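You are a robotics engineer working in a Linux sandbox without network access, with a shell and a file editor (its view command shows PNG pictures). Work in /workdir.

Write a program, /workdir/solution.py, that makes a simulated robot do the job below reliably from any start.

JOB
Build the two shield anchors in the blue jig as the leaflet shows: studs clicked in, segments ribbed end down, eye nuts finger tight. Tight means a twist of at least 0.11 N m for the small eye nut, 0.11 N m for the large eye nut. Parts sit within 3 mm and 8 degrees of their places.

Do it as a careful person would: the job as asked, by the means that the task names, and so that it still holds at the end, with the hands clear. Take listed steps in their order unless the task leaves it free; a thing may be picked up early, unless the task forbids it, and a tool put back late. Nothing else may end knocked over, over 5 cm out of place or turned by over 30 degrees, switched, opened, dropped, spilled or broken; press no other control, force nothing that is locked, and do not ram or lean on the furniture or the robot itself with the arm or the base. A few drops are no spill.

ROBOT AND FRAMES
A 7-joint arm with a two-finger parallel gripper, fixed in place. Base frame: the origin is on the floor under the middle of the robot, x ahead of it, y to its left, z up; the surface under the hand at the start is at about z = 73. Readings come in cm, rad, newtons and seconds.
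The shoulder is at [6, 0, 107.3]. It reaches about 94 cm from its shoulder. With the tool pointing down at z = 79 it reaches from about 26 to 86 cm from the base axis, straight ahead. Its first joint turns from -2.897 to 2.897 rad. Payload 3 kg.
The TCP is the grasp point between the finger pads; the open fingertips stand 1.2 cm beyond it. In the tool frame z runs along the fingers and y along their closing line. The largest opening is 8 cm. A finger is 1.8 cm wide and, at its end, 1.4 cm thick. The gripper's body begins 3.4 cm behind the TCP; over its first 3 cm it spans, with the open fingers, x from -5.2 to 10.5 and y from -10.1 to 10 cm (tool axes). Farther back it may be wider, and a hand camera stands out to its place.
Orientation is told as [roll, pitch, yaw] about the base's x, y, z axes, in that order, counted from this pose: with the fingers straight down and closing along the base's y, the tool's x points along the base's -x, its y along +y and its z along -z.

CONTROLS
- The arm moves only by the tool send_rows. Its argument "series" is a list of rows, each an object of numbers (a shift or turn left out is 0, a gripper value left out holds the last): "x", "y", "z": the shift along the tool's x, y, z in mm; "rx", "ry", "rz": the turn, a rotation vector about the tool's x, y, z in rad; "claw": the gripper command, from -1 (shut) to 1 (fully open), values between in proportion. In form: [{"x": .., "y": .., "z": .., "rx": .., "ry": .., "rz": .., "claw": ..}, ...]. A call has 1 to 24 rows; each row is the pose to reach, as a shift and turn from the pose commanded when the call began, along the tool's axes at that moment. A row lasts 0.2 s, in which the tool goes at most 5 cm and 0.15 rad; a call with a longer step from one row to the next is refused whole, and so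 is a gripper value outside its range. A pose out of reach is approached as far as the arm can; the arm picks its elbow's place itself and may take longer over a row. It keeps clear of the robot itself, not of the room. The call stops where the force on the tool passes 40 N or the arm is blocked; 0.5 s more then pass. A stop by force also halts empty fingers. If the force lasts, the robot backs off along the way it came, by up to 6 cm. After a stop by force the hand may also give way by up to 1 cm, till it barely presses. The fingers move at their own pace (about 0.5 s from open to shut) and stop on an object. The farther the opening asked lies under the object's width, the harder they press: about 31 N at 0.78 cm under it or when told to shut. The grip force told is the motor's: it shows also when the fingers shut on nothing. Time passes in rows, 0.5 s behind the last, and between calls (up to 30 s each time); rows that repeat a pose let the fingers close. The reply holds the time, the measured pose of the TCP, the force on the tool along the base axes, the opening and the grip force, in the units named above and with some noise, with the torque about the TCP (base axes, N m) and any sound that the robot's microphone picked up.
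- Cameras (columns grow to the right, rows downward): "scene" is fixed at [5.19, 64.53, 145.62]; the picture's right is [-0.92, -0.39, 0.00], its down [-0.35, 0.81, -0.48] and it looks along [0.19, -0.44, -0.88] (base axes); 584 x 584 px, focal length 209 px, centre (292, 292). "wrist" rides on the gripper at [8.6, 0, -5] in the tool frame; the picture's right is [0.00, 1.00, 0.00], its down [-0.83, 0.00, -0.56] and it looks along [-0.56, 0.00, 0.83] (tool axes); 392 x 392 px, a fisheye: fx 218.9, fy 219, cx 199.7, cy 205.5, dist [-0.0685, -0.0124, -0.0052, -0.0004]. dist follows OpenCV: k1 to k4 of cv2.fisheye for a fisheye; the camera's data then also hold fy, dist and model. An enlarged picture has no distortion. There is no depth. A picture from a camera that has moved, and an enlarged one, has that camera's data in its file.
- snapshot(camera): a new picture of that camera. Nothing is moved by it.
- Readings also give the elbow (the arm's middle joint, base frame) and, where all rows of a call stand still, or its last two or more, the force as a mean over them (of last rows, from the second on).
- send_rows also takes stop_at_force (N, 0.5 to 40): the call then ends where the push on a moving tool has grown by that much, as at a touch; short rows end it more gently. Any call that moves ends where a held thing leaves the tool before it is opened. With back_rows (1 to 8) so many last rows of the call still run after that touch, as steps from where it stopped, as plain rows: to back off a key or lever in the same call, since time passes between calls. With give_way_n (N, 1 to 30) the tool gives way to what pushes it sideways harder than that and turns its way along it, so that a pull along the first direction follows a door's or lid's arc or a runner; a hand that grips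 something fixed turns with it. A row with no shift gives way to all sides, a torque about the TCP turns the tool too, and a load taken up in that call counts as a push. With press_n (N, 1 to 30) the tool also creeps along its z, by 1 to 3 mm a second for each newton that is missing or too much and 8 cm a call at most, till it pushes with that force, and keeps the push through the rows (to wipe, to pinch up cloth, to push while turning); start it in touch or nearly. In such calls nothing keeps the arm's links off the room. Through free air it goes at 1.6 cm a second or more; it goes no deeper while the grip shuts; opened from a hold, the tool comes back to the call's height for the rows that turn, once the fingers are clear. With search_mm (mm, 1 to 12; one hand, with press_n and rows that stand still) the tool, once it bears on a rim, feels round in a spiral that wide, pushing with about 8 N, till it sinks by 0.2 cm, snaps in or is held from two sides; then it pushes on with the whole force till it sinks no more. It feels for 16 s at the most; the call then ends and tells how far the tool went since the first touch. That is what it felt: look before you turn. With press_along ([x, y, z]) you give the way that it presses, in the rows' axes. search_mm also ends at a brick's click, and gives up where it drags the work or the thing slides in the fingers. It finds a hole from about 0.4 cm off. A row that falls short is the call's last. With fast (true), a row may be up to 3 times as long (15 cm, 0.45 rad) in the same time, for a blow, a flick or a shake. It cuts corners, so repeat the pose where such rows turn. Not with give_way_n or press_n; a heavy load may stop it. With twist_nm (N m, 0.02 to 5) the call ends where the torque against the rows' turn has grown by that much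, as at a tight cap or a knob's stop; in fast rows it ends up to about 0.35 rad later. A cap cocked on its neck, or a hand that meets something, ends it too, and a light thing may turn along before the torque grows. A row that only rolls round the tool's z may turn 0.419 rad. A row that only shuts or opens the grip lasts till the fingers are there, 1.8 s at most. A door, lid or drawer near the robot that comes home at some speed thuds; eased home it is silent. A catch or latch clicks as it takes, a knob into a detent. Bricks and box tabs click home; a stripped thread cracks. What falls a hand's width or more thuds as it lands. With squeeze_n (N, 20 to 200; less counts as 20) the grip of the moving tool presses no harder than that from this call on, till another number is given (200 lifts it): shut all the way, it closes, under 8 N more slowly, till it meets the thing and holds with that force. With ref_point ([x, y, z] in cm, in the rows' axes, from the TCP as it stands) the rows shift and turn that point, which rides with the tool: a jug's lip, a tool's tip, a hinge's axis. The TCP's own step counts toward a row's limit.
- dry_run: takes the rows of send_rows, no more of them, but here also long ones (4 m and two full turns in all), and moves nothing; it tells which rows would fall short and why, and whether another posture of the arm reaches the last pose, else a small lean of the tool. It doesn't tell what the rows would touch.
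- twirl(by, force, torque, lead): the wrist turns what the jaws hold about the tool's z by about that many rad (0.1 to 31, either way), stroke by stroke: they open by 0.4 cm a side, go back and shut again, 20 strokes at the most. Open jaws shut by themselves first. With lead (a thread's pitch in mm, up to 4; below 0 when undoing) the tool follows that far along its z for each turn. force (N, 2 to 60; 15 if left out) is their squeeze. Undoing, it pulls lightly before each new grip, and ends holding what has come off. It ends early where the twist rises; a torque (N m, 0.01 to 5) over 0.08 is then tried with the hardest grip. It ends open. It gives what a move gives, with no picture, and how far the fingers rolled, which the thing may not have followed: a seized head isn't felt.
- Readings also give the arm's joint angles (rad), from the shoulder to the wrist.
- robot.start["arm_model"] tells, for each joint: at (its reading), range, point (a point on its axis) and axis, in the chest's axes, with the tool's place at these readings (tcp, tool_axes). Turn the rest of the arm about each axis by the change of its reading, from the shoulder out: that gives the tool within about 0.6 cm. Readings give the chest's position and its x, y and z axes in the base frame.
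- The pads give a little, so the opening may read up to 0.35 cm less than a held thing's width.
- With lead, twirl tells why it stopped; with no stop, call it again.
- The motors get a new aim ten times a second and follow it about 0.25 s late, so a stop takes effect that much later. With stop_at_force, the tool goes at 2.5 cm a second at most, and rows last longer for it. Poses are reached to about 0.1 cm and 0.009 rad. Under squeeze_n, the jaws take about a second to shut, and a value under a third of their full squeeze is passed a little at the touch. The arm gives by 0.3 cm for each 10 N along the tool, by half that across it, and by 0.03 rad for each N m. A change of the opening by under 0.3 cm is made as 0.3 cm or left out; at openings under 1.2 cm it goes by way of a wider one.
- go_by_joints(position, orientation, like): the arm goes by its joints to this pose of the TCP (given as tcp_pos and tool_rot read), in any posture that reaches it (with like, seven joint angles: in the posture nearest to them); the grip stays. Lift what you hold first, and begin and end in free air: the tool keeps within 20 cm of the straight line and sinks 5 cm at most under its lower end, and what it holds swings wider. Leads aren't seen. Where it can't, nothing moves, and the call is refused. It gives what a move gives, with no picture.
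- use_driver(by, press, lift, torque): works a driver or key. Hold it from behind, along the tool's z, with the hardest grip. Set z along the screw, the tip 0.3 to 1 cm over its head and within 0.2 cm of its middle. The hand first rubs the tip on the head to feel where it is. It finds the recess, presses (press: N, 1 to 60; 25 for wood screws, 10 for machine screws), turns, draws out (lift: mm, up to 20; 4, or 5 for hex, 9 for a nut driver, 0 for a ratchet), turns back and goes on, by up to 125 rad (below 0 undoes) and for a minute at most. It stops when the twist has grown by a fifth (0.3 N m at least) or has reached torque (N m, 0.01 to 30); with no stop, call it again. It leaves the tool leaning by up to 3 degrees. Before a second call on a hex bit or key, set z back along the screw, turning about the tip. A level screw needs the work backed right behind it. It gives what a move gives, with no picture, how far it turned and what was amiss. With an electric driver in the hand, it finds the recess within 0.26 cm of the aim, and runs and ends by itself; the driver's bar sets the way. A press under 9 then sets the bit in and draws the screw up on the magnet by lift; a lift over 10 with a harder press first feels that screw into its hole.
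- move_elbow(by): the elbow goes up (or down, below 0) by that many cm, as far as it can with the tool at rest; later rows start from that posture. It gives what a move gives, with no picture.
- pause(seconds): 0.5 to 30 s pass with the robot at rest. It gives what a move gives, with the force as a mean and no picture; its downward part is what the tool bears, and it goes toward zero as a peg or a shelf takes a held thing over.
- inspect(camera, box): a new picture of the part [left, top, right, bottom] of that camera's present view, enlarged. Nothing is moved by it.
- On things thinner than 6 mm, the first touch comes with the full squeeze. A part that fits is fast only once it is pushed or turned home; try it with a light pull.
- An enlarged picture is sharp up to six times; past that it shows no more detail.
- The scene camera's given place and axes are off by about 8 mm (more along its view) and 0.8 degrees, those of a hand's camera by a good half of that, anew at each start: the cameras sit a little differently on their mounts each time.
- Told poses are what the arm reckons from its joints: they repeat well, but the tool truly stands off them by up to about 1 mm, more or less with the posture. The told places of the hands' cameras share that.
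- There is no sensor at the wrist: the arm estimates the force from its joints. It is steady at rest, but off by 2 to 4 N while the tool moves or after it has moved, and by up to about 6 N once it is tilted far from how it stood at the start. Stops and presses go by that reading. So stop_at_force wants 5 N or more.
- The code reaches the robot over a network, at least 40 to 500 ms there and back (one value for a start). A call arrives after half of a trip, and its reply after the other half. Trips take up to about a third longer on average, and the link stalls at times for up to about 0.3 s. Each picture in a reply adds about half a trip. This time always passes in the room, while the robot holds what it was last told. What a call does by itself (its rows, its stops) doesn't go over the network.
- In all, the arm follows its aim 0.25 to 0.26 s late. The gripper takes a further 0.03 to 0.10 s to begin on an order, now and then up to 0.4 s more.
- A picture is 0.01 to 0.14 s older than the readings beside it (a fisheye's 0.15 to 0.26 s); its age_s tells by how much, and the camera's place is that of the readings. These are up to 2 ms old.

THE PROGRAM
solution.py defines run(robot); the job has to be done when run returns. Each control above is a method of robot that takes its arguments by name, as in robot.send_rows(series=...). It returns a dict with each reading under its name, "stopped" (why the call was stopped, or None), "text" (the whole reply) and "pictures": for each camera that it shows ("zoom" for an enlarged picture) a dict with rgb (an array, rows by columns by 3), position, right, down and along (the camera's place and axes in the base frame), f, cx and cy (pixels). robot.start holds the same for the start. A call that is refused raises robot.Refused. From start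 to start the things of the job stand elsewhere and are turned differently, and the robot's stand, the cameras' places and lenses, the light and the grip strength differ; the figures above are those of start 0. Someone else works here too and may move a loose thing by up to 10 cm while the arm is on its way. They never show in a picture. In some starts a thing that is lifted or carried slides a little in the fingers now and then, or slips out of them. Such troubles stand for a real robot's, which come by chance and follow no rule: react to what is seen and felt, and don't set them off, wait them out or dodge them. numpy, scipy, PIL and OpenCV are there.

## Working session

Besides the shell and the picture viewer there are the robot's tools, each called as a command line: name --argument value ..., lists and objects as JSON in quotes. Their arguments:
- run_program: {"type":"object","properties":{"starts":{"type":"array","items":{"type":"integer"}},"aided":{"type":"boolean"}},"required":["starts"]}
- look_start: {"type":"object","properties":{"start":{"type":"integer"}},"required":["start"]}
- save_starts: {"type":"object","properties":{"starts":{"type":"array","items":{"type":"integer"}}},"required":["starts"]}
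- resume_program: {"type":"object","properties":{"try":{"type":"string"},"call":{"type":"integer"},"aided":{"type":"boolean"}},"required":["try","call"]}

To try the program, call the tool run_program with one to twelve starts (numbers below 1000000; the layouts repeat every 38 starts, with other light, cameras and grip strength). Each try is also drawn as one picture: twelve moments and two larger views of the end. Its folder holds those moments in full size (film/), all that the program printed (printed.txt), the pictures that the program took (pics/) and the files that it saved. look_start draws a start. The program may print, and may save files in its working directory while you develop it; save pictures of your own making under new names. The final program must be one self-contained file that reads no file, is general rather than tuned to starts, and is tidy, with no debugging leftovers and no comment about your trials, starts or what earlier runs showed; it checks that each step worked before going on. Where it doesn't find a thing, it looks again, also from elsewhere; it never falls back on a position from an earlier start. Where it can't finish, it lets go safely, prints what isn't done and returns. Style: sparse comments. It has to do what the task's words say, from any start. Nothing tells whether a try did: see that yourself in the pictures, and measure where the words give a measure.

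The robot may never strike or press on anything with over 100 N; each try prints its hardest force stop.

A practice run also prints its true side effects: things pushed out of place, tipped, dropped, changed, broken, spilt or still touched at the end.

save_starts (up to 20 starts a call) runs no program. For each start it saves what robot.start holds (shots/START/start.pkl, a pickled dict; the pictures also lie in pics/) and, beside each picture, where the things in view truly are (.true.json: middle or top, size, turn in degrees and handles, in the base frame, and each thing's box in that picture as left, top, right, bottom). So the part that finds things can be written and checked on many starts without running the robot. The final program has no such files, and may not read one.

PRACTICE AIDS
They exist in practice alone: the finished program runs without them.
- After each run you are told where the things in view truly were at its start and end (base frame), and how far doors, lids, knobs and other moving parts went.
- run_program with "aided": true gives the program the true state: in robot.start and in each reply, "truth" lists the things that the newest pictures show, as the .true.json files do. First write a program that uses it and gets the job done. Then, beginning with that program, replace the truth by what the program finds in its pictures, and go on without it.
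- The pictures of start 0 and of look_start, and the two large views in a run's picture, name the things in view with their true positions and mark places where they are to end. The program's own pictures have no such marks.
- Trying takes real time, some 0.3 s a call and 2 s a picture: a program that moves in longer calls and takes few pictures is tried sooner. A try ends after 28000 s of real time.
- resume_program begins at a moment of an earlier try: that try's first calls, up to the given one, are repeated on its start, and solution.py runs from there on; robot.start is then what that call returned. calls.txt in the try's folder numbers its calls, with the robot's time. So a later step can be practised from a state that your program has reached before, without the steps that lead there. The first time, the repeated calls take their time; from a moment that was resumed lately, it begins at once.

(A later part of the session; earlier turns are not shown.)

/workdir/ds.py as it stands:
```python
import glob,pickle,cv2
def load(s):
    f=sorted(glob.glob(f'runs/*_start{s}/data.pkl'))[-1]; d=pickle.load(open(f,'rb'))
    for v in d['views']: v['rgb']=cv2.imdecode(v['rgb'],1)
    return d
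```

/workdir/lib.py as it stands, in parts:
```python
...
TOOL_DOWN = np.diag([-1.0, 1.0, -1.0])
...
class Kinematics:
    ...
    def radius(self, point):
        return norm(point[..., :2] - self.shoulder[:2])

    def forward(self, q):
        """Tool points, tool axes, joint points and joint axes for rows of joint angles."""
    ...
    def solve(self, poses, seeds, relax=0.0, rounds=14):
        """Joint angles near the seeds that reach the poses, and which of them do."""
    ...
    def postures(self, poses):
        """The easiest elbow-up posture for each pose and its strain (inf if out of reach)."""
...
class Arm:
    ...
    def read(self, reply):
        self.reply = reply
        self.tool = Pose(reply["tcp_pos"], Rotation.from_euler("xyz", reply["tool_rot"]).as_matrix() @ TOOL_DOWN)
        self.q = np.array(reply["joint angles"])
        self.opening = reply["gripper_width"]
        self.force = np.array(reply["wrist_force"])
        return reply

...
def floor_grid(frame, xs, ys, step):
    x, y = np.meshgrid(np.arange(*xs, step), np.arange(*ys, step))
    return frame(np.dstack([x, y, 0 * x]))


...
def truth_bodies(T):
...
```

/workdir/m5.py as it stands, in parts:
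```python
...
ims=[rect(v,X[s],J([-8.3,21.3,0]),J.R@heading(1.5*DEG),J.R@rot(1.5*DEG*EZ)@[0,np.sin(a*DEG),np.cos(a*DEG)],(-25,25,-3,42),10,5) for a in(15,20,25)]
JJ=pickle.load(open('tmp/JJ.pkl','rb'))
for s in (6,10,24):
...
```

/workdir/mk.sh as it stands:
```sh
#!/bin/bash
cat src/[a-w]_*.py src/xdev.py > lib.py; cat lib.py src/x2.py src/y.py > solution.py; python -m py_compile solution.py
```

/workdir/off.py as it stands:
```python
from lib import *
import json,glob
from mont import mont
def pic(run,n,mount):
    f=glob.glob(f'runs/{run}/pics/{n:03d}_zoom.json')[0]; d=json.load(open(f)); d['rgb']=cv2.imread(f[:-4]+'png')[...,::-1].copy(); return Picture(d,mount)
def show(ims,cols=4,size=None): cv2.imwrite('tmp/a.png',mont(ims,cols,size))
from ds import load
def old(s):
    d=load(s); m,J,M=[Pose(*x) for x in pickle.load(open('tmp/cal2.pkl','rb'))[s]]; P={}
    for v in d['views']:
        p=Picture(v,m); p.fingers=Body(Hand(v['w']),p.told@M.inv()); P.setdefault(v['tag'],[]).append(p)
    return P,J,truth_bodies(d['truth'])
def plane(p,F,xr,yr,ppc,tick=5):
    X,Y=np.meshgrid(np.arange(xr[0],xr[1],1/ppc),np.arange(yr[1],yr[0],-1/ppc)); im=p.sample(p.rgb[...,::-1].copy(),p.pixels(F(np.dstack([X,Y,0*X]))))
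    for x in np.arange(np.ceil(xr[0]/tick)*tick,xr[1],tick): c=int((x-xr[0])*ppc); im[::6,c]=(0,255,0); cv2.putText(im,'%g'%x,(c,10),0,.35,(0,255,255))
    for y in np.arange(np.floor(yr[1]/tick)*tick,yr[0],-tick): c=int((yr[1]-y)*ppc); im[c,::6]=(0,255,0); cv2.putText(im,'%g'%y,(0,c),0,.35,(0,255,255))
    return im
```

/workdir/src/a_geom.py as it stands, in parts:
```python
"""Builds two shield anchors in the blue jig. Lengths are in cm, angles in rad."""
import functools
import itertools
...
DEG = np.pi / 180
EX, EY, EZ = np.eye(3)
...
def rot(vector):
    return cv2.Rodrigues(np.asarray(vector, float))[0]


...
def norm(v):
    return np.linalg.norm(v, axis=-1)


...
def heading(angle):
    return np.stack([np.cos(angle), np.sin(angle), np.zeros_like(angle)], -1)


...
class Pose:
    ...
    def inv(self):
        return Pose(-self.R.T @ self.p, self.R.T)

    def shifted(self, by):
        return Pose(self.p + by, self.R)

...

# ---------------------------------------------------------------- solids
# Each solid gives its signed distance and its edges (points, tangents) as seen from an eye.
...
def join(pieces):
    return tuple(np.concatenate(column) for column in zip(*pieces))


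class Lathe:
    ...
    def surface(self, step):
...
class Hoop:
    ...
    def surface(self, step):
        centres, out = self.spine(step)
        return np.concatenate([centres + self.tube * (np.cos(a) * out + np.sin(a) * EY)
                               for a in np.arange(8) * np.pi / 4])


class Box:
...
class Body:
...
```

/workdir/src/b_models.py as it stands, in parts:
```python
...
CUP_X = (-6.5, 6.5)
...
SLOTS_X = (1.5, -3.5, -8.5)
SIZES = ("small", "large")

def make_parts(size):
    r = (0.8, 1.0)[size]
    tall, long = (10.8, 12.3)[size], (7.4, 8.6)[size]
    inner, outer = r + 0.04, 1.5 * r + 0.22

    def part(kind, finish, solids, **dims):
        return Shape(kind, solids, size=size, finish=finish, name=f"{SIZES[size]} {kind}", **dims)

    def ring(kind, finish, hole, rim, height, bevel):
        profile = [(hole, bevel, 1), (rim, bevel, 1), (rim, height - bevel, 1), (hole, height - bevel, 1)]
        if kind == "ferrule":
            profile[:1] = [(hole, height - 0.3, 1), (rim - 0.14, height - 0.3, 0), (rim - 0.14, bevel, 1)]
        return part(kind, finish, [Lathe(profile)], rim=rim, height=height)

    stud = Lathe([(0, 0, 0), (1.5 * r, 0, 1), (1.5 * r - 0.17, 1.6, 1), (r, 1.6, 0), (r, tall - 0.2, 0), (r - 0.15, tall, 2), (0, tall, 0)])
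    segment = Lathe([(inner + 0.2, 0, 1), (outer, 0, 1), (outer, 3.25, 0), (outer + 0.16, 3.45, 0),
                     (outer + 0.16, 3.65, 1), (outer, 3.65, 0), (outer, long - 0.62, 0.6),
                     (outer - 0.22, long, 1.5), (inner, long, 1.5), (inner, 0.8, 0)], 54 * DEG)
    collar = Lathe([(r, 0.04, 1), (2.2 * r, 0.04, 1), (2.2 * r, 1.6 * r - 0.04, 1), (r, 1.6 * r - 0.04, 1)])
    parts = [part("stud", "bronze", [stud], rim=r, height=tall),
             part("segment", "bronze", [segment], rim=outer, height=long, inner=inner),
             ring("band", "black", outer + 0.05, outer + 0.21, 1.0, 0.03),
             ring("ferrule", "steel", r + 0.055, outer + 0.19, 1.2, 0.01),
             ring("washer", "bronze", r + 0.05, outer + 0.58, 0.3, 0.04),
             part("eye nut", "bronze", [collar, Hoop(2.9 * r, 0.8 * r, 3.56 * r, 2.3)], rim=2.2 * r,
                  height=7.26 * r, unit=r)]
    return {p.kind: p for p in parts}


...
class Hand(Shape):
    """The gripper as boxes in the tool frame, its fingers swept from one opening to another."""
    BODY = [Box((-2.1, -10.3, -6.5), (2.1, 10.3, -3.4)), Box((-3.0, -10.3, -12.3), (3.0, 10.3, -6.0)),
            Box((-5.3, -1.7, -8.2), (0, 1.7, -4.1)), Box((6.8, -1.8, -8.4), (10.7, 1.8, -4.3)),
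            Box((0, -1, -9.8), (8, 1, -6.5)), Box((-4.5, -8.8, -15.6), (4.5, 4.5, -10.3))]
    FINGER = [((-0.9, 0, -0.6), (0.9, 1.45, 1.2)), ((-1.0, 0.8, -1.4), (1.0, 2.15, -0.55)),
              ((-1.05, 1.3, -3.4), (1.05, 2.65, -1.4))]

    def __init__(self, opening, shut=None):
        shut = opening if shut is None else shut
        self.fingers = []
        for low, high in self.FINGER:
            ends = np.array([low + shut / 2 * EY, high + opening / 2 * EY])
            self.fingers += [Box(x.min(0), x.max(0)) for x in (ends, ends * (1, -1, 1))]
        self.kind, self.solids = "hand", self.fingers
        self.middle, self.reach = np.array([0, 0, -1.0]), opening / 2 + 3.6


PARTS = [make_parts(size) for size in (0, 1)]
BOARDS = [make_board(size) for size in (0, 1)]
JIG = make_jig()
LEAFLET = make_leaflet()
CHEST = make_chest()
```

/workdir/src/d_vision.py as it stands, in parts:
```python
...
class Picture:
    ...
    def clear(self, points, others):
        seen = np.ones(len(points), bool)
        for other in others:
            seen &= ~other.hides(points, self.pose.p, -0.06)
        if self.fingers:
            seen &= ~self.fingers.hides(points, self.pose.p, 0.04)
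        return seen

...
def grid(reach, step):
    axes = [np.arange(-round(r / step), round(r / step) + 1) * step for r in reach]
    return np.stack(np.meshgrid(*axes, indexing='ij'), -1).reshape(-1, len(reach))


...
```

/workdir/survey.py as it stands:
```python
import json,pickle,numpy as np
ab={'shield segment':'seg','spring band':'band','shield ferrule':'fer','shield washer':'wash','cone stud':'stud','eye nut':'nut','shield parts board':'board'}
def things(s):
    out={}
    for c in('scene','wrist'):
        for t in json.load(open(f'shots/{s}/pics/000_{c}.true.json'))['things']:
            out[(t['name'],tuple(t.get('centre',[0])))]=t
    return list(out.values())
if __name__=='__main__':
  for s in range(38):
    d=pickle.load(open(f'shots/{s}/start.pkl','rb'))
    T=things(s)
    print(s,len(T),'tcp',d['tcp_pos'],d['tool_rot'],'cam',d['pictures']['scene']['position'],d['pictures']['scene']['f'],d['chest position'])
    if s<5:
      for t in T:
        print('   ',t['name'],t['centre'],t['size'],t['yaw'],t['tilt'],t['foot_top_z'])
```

```bash
cd /workdir && cat > src/g_plan.py <<'E'


# ---------------------------------------------------------------- planning

SAFE_HEIGHT = 16.5
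PAD_MIDDLE, PAD_HALF = 0.32, 0.88
BACK_OFF = Pose(-4.5 * EZ)

Grasp = collections.namedtuple("Grasp", "pose width slack cost")
Station = collections.namedtuple("Station", "cost index pose hover q")
Pick = collections.namedtuple("Pick", "cost part station width opening low")


class Relief:
    """The heights of all things on the table, widened by each of the margins."""
    CELL = 0.15
    MARGINS = (0.15, 0.3, 0.6, 1.2, 2.4)

    def __init__(self, frame, bodies):
        self.frame = frame @ Pose((-72, -40, 0))
        self.size = np.int32(np.array([144, 100]) / self.CELL)
        heights = np.zeros(self.size.prod(), "f4")
        for body in bodies:
            np.maximum.at(heights, *self.cells(body.points))
        layers = [heights.reshape(self.size)]
        for growth in np.diff([0, *self.MARGINS]):
            reach = round(growth / self.CELL)
            disc = norm(grid((reach, reach), 1)).reshape(2 * reach + 1, -1) < reach + 0.45
            layers.append(cv2.dilate(layers[-1], np.uint8(disc)))
        self.heights = np.reshape(layers[1:], (len(self.MARGINS), -1))

    def cells(self, points):
        local = np.float32(self.frame.local(points))
        cell = np.clip(np.int32(local[..., :2] / self.CELL), 0, self.size - 1)
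        return cell[..., 0] * self.size[1] + cell[..., 1], local[..., 2]

    def depths(self, points):
        """For each margin, how far each point lies under the relief."""
        cells, z = self.cells(points)
        return self.heights[:, cells] - z


def spins(count):
    return [Pose(R=rot(2 * np.pi * k / count * EZ)) for k in range(count)]


def grasps(shape, for_fitting):
    """Tool poses in the part's frame. Slack is how far the fingers may be raised off an obstacle."""
    found = []

    def add(leans, turns, x, z, edge, width, slack, cost=0.0):
        for lean, turn in itertools.product({s * a * DEG for a in leans for s in (-1, 1)}, turns):
            R = rot(turn * DEG * EZ) @ rot(lean * EY) @ TOOL_DOWN
            pad = np.array([x, 0, z + edge * PAD_HALF * (abs(np.cos(lean)) + abs(np.sin(lean)))])
            found.append(Grasp(Pose(pad - PAD_MIDDLE * R[:, 2], R), width, slack,
                               cost + 1.5 * abs(abs(lean) - leans[0] * DEG)))

    upright = range(0, 91, 15)
    if shape.kind == "stud":
        add(upright, [0], 0, shape.height - 1.9, 0, 2 * shape.rim, 0.5)
        add((90, 75, 60), [0], 0, shape.height - 4.0, 0, 2 * shape.rim, 0.5, 1.2)
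    elif shape.kind == "segment":
        corner = shape.rim * heading(SEGMENT_HALF)
        add(upright[:-1], (0, 180), corner[0] + 0.2, shape.height - 1.15, 1, 2 * corner[1], 0.3)
        add([90], (0, 180), corner[0], shape.height - 1.35, 1, 2 * corner[1], 0.75, 1.2)
        if not for_fitting:
            back = shape.inner * np.cos(SEGMENT_HALF)
            add(upright[:4], (90, 270), (back + shape.rim) / 2, shape.height - 2, 1, shape.rim - back, 0.5, 1)
            add((90, 75, 105, 60, 120), (0, 180), corner[0], 4.8, 0, 2 * corner[1], 0.75, 1)
    elif shape.kind == "eye nut":
        for turns, cost in (((90, 270), 0), ((78, 102, 258, 282), 0.5)):
            add((90, 75, 105, 60, 120), turns, 0, 0.25 * shape.unit + PAD_HALF, -1, 2 * shape.rim, 0.4, cost)
        add(upright[:3], (0, 180), 0, 6.1 * shape.unit - PAD_MIDDLE, 0, 1.6 * shape.unit, 0)
        if not for_fitting:
            add((90, *range(30, 151, 15)), (90, 270), 0, 3.56 * shape.unit, 0, 7.4 * shape.unit, 0.6, 1.5)
            add((90, *range(30, 151, 15)), (90, 270), 0, 1.2 * shape.unit, -1, 2 * shape.rim, 0.6, 0.5)
    else:
        lowest, slack = (-0.5, 0.7) if shape.kind == "washer" else (0.2, 0.35)
        add(upright, [0], 0, lowest, 1, 2 * shape.rim, slack)
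        if not for_fitting:
            add((180, 165, 150, 135), [0], 0, shape.height - lowest, -1, 2 * shape.rim, slack)
    return sorted(found, key=lambda grasp: grasp.cost)


def placed(poses, points):
    return np.array([pose(points) for pose in poses])


class Planner:
    PALM = np.concatenate([box.surface(1.1) for box in Hand.BODY])
    BALL = np.array([-EZ, *[np.cos(a) * heading(k * np.pi / 4) - np.sin(a) * EZ for a in (0, 0.8) for k in range(8)]])
    FINGER_COSTS = np.array([2.0, 0.8, 0.0])
    PALM_COSTS = np.array([0.0, 0.4, 1.2, np.inf])

    def __init__(self, kin, frame, bodies):
        self.kin, self.frame, self.relief = kin, frame, Relief(frame, bodies)

    def palm_costs(self, poses):
        depths = self.relief.depths(placed(poses, self.PALM))[2:].max(-1)
        return self.PALM_COSTS[np.sum(depths > -0.45, 0)]

    def links_clear(self, q):
        _, R, joints, axes = self.kin.forward(q)
        elbow, wrist, last = joints[:, 3], joints[:, 5], joints[:, 6]
        balls = [(wrist + part * (elbow - wrist), 6.5) for part in (0, 0.15, 0.3, 0.5)]
        balls += [(wrist + side * 7 * axes[:, 5], 5.5) for side in (-1, 1)]
        balls += [(last + along * R[:, :, 2], 5.0) for along in (-4, 2, 7)]
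        points = np.concatenate([centre[:, None] + radius * self.BALL for centre, radius in balls], 1)
        return self.relief.depths(points)[-1].max(-1) < -1

    def station(self, poses, load, costs=0.0, back_off=False):
        """The cheapest of the tool poses that can be reached straight down from a safe height."""
        costs = costs + self.palm_costs(poses)
        if back_off:
            costs = costs + self.palm_costs([pose @ BACK_OFF for pose in poses])
        indices = np.flatnonzero(np.isfinite(costs))
        if not len(indices):
            return None
        poses = [poses[k] for k in indices]
        q, strain = self.kin.postures(poses)
        hovers = [x.shifted(max(self.frame.p[2] + SAFE_HEIGHT - x(load)[:, 2].min(), 4) * EZ) for x in poses]
        q_hover, ok = self.kin.solve(hovers, q)
        if back_off:
            ok &= self.kin.solve([pose @ BACK_OFF for pose in poses], q)[1]
        total = np.where(ok & self.links_clear(q), costs[indices] + (strain + self.kin.strain(q_hover)) / 2, np.inf)
        k = total.argmin()
        return Station(total[k], indices[k], poses[k], hovers[k], q_hover[k]) if np.isfinite(total[k]) else None

    def take(self, part, grasp):
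        """The best way to come down on the part with this grasp."""
        turns = spins(24 if part.shape.kind in ROUND else 1)
        poses = [part.pose @ turn @ grasp.pose for turn in turns]
        poses = [pose for pose in poses if pose.z[2] < 0.1 and abs(pose.R[2, 1]) < 0.6]
        if not poses:
            return None
        openings = [min(grasp.width + gap, 8) for gap in (2.0, 1.2, 0.8)]
        depths = [self.relief.depths(placed(poses, Hand(opening).points))[:3].max(-1) for opening in openings]
        lifts = np.maximum(np.concatenate(depths) + 0.1, 0)
        costs = np.where(lifts <= grasp.slack, 2 * lifts + np.tile(self.FINGER_COSTS, 3)[:, None], np.inf)
        choice = costs.argmin(0)
        lifts = lifts[choice, np.arange(len(poses))]
        poses = [pose.shifted(lift * EZ) for pose, lift in zip(poses, lifts)]
        tilts = [2 * abs(pose.R[2, 1]) for pose in poses]
        station = self.station(poses, Hand(8).points, costs.min(0) + tilts)
        return station and Pick(grasp.cost + station.cost, part, station, grasp.width,
                                openings[choice[station.index] // 3], lifts[station.index] > 0.5)

    def put(self, held, seats):
        """The best way to bring a held body, given in the tool frame, to one of the seats."""
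        poses = [seat @ held.pose.inv() for seat in seats]
        return self.station(poses, np.r_[held.points, Hand(8).points], back_off=True)

    def plan(self, part, seats, for_fitting=True):
        best = None
        for grasp in grasps(part.shape, for_fitting):
            if best and grasp.cost >= best.cost:
                break
            pick = self.take(part, grasp)
            if pick and (not best or pick.cost < best.cost):
                put = self.put(Body(part.shape, grasp.pose.inv()), seats)
                if put and (not best or pick.cost + put.cost < best.cost):
                    best = pick._replace(cost=pick.cost + put.cost)
        return best

    def free_spots(self, count):
        """Places on the table with the most room around them, in easy reach."""
        cells = floor_grid(self.frame, (-34, 44), (-24, 22), 1.0)
        free = self.relief.depths(cells)[2] < 0.3
        room = ndimage.distance_transform_edt(np.pad(free, 1))[1:-1, 1:-1]
        merit = np.minimum(room, 9) - 0.5 * np.maximum(np.abs(self.kin.radius(cells) - 56) - 14, 0)
        for _ in range(count):
            spot = cells[np.unravel_index(merit.argmax(), merit.shape)]
            merit[norm(cells - spot) < 6] = -np.inf
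            yield spot

    def intrusion(self, postures, load):
        """How far the hand and its load come into the widest relief on the joints' way."""
        q = np.concatenate([np.linspace(a, b, 20) for a, b in zip(postures, postures[1:])])
        poses = [Pose(p, R) for p, R in zip(*self.kin.forward(q)[:2])]
        depths = self.relief.depths(placed(poses, np.r_[self.PALM, load]))[2:].max(-1)
        allowed = np.maximum(depths[:, [0, -1]].max(1, keepdims=True) + 0.2, -1.5)
        return max((depths - allowed).max(), 0) + 3 * (not self.links_clear(q).all())

    def route(self, start, goal, load):
        """Postures from start to goal, by way of higher and nearer ones where the direct way isn't clear."""
        routes = [[start, goal]]
        ends = [Pose(p, R) for p, R in zip(*self.kin.forward(np.array(routes[0]))[:2])]
        hub = self.frame((0, -8, 0))
        for rise, inward in ((5, 0.0), (5, 0.15), (10, 0.05), (10, 0.3), (18, 0.3), (18, 0.7)):
            if not self.intrusion(routes[-1], load):
                return routes[-1]
            vias = [end.shifted(rise * EZ + inward * (hub - end.p) * (1, 1, 0)) for end in ends]
            routes.append([start, *self.kin.solve(vias, routes[0])[0], goal])
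        return min(routes, key=lambda route: self.intrusion(route, load))
E
python - <<'E'
import re
p='/workdir/src/b_models.py'; s=open(p).read()
s=s.replace('SIZES = ("small", "large")','SEGMENT_HALF = 54 * DEG\nSIZES = ("small", "large")\nROUND = ("stud", "band", "ferrule", "washer")').replace('(inner, 0.8, 0)], 54 * DEG)','(inner, 0.8, 0)], SEGMENT_HALF)')
a=s.index('    def __init__(self, opening, shut=None):'); b=s.index('PARTS = [')
s=s[:a]+'''    def __init__(self, opening):
        ends = [(np.array(box) + opening / 2 * EY) * (1, side, 1) for box in self.FINGER for side in (1, -1)]
        self.kind, self.solids = "hand", [Box(x.min(0), x.max(0)) for x in ends]
        self.middle, self.reach = np.array([0, 0, -1.0]), opening / 2 + 3.6

    @functools.cached_property
    def points(self):
        return np.concatenate([box.surface(0.4 if k < 2 else 0.8) for k, box in enumerate(self.solids)])


'''+s[b:]
s=s.replace('"""The gripper as boxes in the tool frame, its fingers swept from one opening to another."""','"""The fingers at an opening, and the gripper\'s body, as boxes in the tool frame."""')
open(p,'w').write(s)
p='/workdir/src/a_geom.py'; s=open(p).read()
s=s.replace('import functools','import collections\nimport functools'); open(p,'w').write(s)
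E
python - <<'E'
import pickle,numpy as np
np.set_printoptions(precision=2,suppress=True)
d=pickle.load(open('/workdir/shots/0/start.pkl','rb')); m=d['arm_model']
for k in m: print(k,np.array(m[k]).tolist() if k!='note' else m[k])
print(np.__version__)
E
grep -h -A12 "go_by_joints" runs/018_start1/texts.txt | head -30; grep -h -i "stopp\|leaves\|left the" runs/*/texts.txt | cut -c1-200 | sed 's/[0-9.-]\+/N/g' | sort | uniq -c
```

```text
at [0.67754, -0.29391, 0.02339, 2.32949, 0.00785, 1.10549, 0.69691]
range [[-2.86234, 2.86234], [-1.72788, 1.72788], [-2.86234, 2.86234], [0.10472, 3.03687], [-2.86234, 2.86234], [-0.57596, 3.12414], [-3.64774, 2.07694]]
point [[6.0, 0.0, 0.0], [6.0, 0.0, 0.0], [-1.13, -5.74, 30.25], [4.9, -0.64, 32.63], [34.03, 23.8, 22.79], [34.03, 23.8, 22.79], [40.78, 29.45, 12.09]]
axis [[0.0, 0.0, 1.0], [-0.6268, 0.7792, 0.0], [-0.2257, -0.1816, 0.9571], [-0.6441, 0.7649, -0.0068], [0.6857, 0.5734, -0.4483], [-0.6414, 0.7672, 0.0002], [0.0001, 0.0004, -1.0]]
slides [False, False, False, False, False, False, False]
tcp [40.78, 29.45, 2.09]
tool_axes [[-1.0, 0.0006, -0.0001], [0.0006, 1.0, 0.0004], [0.0001, 0.0004, -1.0]]
2.3.5
# 428 go_by_joints {'position': [64.98705582294431, -3.942117348872972, 104.0], 'orientation': [-0.20943951023931962, -0.4014257279586957, 2.0769418098732526], 'like': [-0.20293199546756385, 0.20832886973806222, 0.01337295583077862, 1.8932833838716727, 0.47703582408735357, 1.1780194023432227, -2.4403547032048833]} 
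t: 566.7
tcp_pos: [65.04, -3.95, 103.99]
tool_rot: [-0.213, -0.402, 2.077]
wrist_force: [0.1, 1.3, -0.7]
moment: [-0.12, 0.16, -0.05]
gripper_width: 5.98
grip_force: 0.0
joint angles: [-0.171, 0.209, -0.021, 1.892, 0.487, 1.178, -2.445]
elbow: [20.39, -2.69, 136.51]
chest position: [0.01, 0.01, 107.3]
chest axes: [[1.0, 0.0, 0.0], [0.0, 1.0, 0.0], [0.0, 0.0, 1.0]]
# 429 send_rows {'rows': 5, 'last': {'x': 55.929, 'y': 27.395, 'z': 128.882, 'rx': 0.0, 'ry': 0.0, 'rz': 0.0, 'claw': 1.0}} 
--
# 441 go_by_joints {'position': [63.06803067293714, 5.583395925677527, 102.0], 'orientation': [0.456777293974436, -0.5846190209761196, 1.2206659282426724], 'like': [-0.1399415438353567, 0.3245977023235807, 0.04156417167231939, 1.8201603835568512, 0.6261325436691749, 1.415891992694219, -1.693430403930551]} 
t: 581.7
tcp_pos: [63.1, 5.58, 102.02]
tool_rot: [0.45, -0.585, 1.229]
wrist_force: [-1.1, 0.1, -4.7]
moment: [0.04, -0.11, -0.28]
gripper_width: 4.35
grip_force: 37.5
joint angles: [-0.157, 0.318, 0.061, 1.815, 0.618, 1.421, -1.688]
elbow: [23.48, -2.31, 134.79]
chest position: [0.02, 0.01, 107.3]
chest axes: [[1.0, 0.0, 0.0], [0.0, 1.0, 0.0], [0.0, 0.0, 1.0]]
# 442 go_by_joints {'position': [60.64107311304173, 14.540992339751082, 102.0], 'orientation': [1.0135226373813364, -0.06145428632008598, 0.5886325429079289], 'like': [-0.04588308767071339, 0.43819540464716145, 0.038128343344638785, 1.7553207671137023, 0.7912650873383498, 1.6237839853884384, -0.876860807861102]} 
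t: 583.6
tcp_pos: [60.66, 14.53, 101.98]
tool_rot: [1.016, -0.065, 0.591]
      2 stopped in row N: it sank and bears again, or is held from two sides; the commanded pose is now the measured one
     19 stopped in row N: the force on the tool changed by as much as was asked; the commanded pose now lies on the row's line, as far along as the tool got
      4 stopped in row N: the force on the tool passed its limit at N N (the readings are from after the stop); the commanded pose is now the measured one
      1 stopped in row N: the torque grew by the amount asked; the commanded pose is now the measured one
      1 stopped: the grip shut on nothing
```

```bash
cd /workdir && sed -i 's/for along in (-4, 2, 7)\]/for along in (-3, -7, -11.5)]/' src/g_plan.py && cat >> src/b_models.py <<'E'


def seats(frame, shape):
    """The poses in which a part sits in its place in the jig."""
    top = 3.0 + PARTS[shape.size]["segment"].height
    height = {"stud": 1.4, "segment": 3.0, "band": 6.65, "ferrule": top - 1.0, "washer": top + 0.2,
              "eye nut": top + 0.5}[shape.kind]
    seat = frame @ Pose((CUP_X[shape.size], 0, height), rot(90 * DEG * EZ))
    return [seat @ turn for turn in spins(3 if shape.kind == "segment" else 24)]
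E
python - <<'E'
p='/workdir/src/g_plan.py'; s=open(p).read()
t='''def spins(count):
    return [Pose(R=rot(2 * np.pi * k / count * EZ)) for k in range(count)]


'''
s=s.replace(t,''); open(p,'w').write(s)
p='/workdir/src/a_geom.py'; s=open(p).read()
s=s.replace('# ---------------------------------------------------------------- solids',t+'# ---------------------------------------------------------------- solids'); open(p,'w').write(s)
E
./mk.sh; cat > t6.py <<'E'
from off import *
from survey import things
JJ=pickle.load(open('tmp/JJ.pkl','rb'))
def world(s):
    J=Pose(*JJ[s]); T=truth_bodies(things(s)); kin=Kinematics(pickle.load(open(f'shots/{s}/start.pkl','rb')))
    fixed=[Body(JIG,J),Body(LEAFLET,J@Pose((0,21,.7),rot(60*DEG*EX))),Body(CHEST,J@Pose((-46.5,1,22)))]
    for z in (0,1):
        g={k:[t for t in T if t.shape is PARTS[z][k]] for k in('stud','washer')}
        if g['stud'] and g['washer']:
            a,b=g['stud'][0].pose.p,g['washer'][0].pose.p; yaw=np.arctan2(*(a-b)[1::-1])-np.arctan2(8,.5); R=rot(yaw*EZ)
            fixed.append(Body(BOARDS[z],Pose([*(b-R@[7,0,0])[:2],73],R)))
    return J,T,kin,fixed
if __name__=='__main__':
  for s in map(int,sys.argv[1:]):
    J,T,kin,fixed=world(s); t=time.time(); out=[]; built=[]; T0=list(T)
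    for kind in PARTS[0]:
        for z in (0,1):
            S=PARTS[z][kind]; free=seats(J,S)
            for b in sorted([b for b in T if b.shape is S],key=lambda b:norm(b.middle-J.p)):
                P=Planner(kin,J,fixed+T+built); p=P.plan(b,free); tag=f"{'sL'[z]}{kind[:3]}"
                if p is None:
                    q=P.plan(b,[Pose([*x[:2],73+.05+(b.pose.p[2]-b.points[:,2].min())],t.R@b.pose.R) for x in P.free_spots(2) for t in spins(8)],False)
                    out.append(f"{tag}:{'RE%.1f'%q.cost if q else 'NONE'}@{J.local(b.middle).round()[:2]}r{kin.radius(b.middle):.0f}")
                elif p.cost>3: out.append(f"{tag}:{p.cost:.1f}")
                k=P.put(Body(S,p.station.pose.inv()@b.pose),free) if p else None
                T.remove(b); built.append(Body(S,free.pop(k.index if k else 0)))
    print(s,round(time.time()-t),' '.join(out),flush=True)
E
(python t6.py $(seq 0 18) > tmp/o1.txt & python t6.py $(seq 19 37) > tmp/o2.txt; wait); cat tmp/o1.txt tmp/o2.txt
```

```text
0 7 sseg:RE1.0@[-38.   3.]r52 sban:RE0.8@[-37.  26.]r75 Lban:RE0.0@[32. -5.]r76 seye:RE2.7@[-7. -9.]r46
1 6 sban:RE0.0@[-26. -13.]r45 Lban:RE0.0@[ 12. -15.]r43 seye:3.8
2 7 sseg:RE1.0@[-37.   2.]r65 Lseg:RE1.5@[46. -2.]r84 sban:RE0.0@[-29.  12.]r72 Lban:RE0.4@[16. -1.]r67
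3 6 sseg:RE1.0@[-38.   1.]r64 sban:RE0.0@[-24.  12.]r72 Lban:RE0.5@[41.  1.]r83 seye:RE2.4@[-9. -8.]r52
4 6 sban:RE0.0@[-28.   9.]r74 Lban:RE0.1@[10. 10.]r70
5 6 Lban:RE0.0@[ 7. 12.]r68 seye:3.6
6 5 sseg:RE1.0@[-37.   4.]r72 sban:NONE@[-7. -6.]r54 Lban:RE0.4@[-8.  8.]r68 seye:4.4
7 6 sseg:RE1.0@[-37.   8.]r69 Lseg:RE3.3@[48.  2.]r78 sban:RE0.2@[-13. -19.]r36 Lban:RE0.0@[29. 13.]r75 sfer:NONE@[-6. -6.]r48
8 6 sban:RE0.1@[-9. 11.]r71 Lban:RE0.0@[24. 15.]r68 Leye:RE2.3@[44. 23.]r80
9 5 sseg:RE1.0@[-38.  10.]r77 sban:RE0.4@[-11.  -7.]r52 Lban:RE0.1@[ 7. 10.]r69 Leye:4.2
10 6 sban:RE0.0@[-21. -18.]r42 Lban:RE0.0@[13. 12.]r74 Leye:NONE@[32. 17.]r87
11 6 sban:RE0.0@[-26. -13.]r47 Lban:RE0.1@[-2. -9.]r41 sfer:NONE@[-42.   6.]r72
12 6 sban:RE0.0@[-31. -12.]r64 Lban:RE0.0@[ 21. -11.]r48 seye:3.9
13 6 sseg:RE1.0@[-37.  10.]r64 Lseg:RE1.4@[ 3. 10.]r58 sban:RE0.5@[ -4. -15.]r32 Lban:RE0.4@[ 31. -19.]r48
14 6 sban:RE3.3@[-6. -6.]r44 Lban:RE0.8@[-8.  8.]r58
15 6 sban:RE0.1@[-37.   8.]r79 Lban:RE0.0@[  9. -14.]r46 seye:3.7
16 6 sseg:RE1.0@[-36.   9.]r77 sban:RE0.0@[-34. -19.]r52 Lban:RE0.0@[ 28. -12.]r56 sfer:NONE@[-12.   1.]r62 seye:RE1.8@[-5. -8.]r52 Leye:NONE@[34. 12.]r80
17 5 sseg:RE1.0@[-38.  10.]r74 sban:RE0.0@[-17. -13.]r44 Lban:RE0.1@[-3. 10.]r64 seye:RE1.6@[ -8. -10.]r44
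18 7 sseg:NONE@[-37.  16.]r87 Lseg:NONE@[ 3. -9.]r55 Lseg:RE3.6@[11. -9.]r57 Lseg:RE1.9@[28. 17.]r86 sban:RE0.0@[-29.  -9.]r61 Lban:RE0.1@[25. 11.]r79 seye:RE2.6@[-5. -7.]r57
19 6 sseg:RE1.0@[-36.   3.]r70 sban:RE0.0@[-38. -14.]r58 Lban:RE0.6@[-1.  7.]r61 seye:NONE@[ 1. -9.]r45
20 5 sseg:RE1.4@[-37.   4.]r82 Lseg:RE1.1@[26. -0.]r67 sban:RE0.0@[ -3. -16.]r49 Lban:RE0.0@[45. -2.]r73 seye:NONE@[-27.  16.]r87
21 7 sban:RE0.1@[ -3. -12.]r47 Lban:RE0.0@[37. 18.]r76 seye:RE1.7@[-18.  13.]r76
22 6 sseg:RE1.0@[-37.   7.]r69 Lseg:6.3 sban:RE0.0@[ -8. -13.]r42 Lban:RE0.1@[  4. -18.]r39 seye:3.2 Leye:3.5
23 5 sseg:RE1.0@[-38.  13.]r71 sban:RE0.0@[-38.  -6.]r54 Lban:RE0.7@[ 38. -14.]r65 seye:RE3.0@[  3. -10.]r47
24 5 sban:RE0.2@[-18. -19.]r36 Lban:RE1.0@[6. 8.]r65 Leye:RE3.5@[43. 14.]r88
25 6 sseg:RE1.0@[-36.   6.]r72 sban:NONE@[-25.  22.]r86 Lban:RE0.0@[ 20. -16.]r61
26 5 sban:RE0.0@[-5. 12.]r70 Lban:RE0.6@[46.  8.]r84 Leye:4.7
27 5 sban:RE0.0@[-9. 12.]r71 Lban:RE0.4@[-6. -9.]r50
28 5 sban:RE0.0@[-31. -13.]r55 Lban:RE0.7@[ 15. -15.]r46 seye:4.9 Leye:4.2
29 6 sban:RE0.1@[-13.  12.]r66 Lban:RE0.0@[ 15. -18.]r42
30 6 sban:RE1.0@[-26. -17.]r36 Lban:RE0.0@[39. -9.]r65 seye:3.2 Leye:RE4.7@[47. 14.]r86
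31 6 sban:RE0.0@[-17.   6.]r72 Lban:RE0.9@[13.  4.]r64 Leye:RE2.3@[41. 14.]r79
32 6 sseg:RE1.0@[-36.   6.]r76 sban:RE4.7@[-11.   1.]r62 Lban:RE0.1@[-10.  10.]r70 Leye:NONE@[32. 22.]r86
33 4 sseg:RE1.0@[-37.  10.]r69 Lban:RE0.0@[ 23. -18.]r48 seye:RE4.4@[-15.   4.]r58
34 6 sseg:RE1.0@[-37.   4.]r75 sban:RE0.4@[-13.   6.]r68 Lban:RE0.0@[20. -5.]r57
35 6 sseg:RE1.5@[-36.  14.]r82 sban:RE0.0@[-27.   6.]r71 Lban:RE0.4@[ 6. 10.]r65 Leye:4.2
36 5 sseg:RE1.0@[-37.   3.]r74 Lban:RE0.4@[24. 17.]r78 seye:NONE@[-2. -9.]r50
37 7 sseg:RE1.0@[-37.   4.]r59 Lseg:RE1.4@[39. 14.]r82 sban:RE0.2@[ -5. -16.]r34 Lban:RE0.0@[  8. -14.]r41
```

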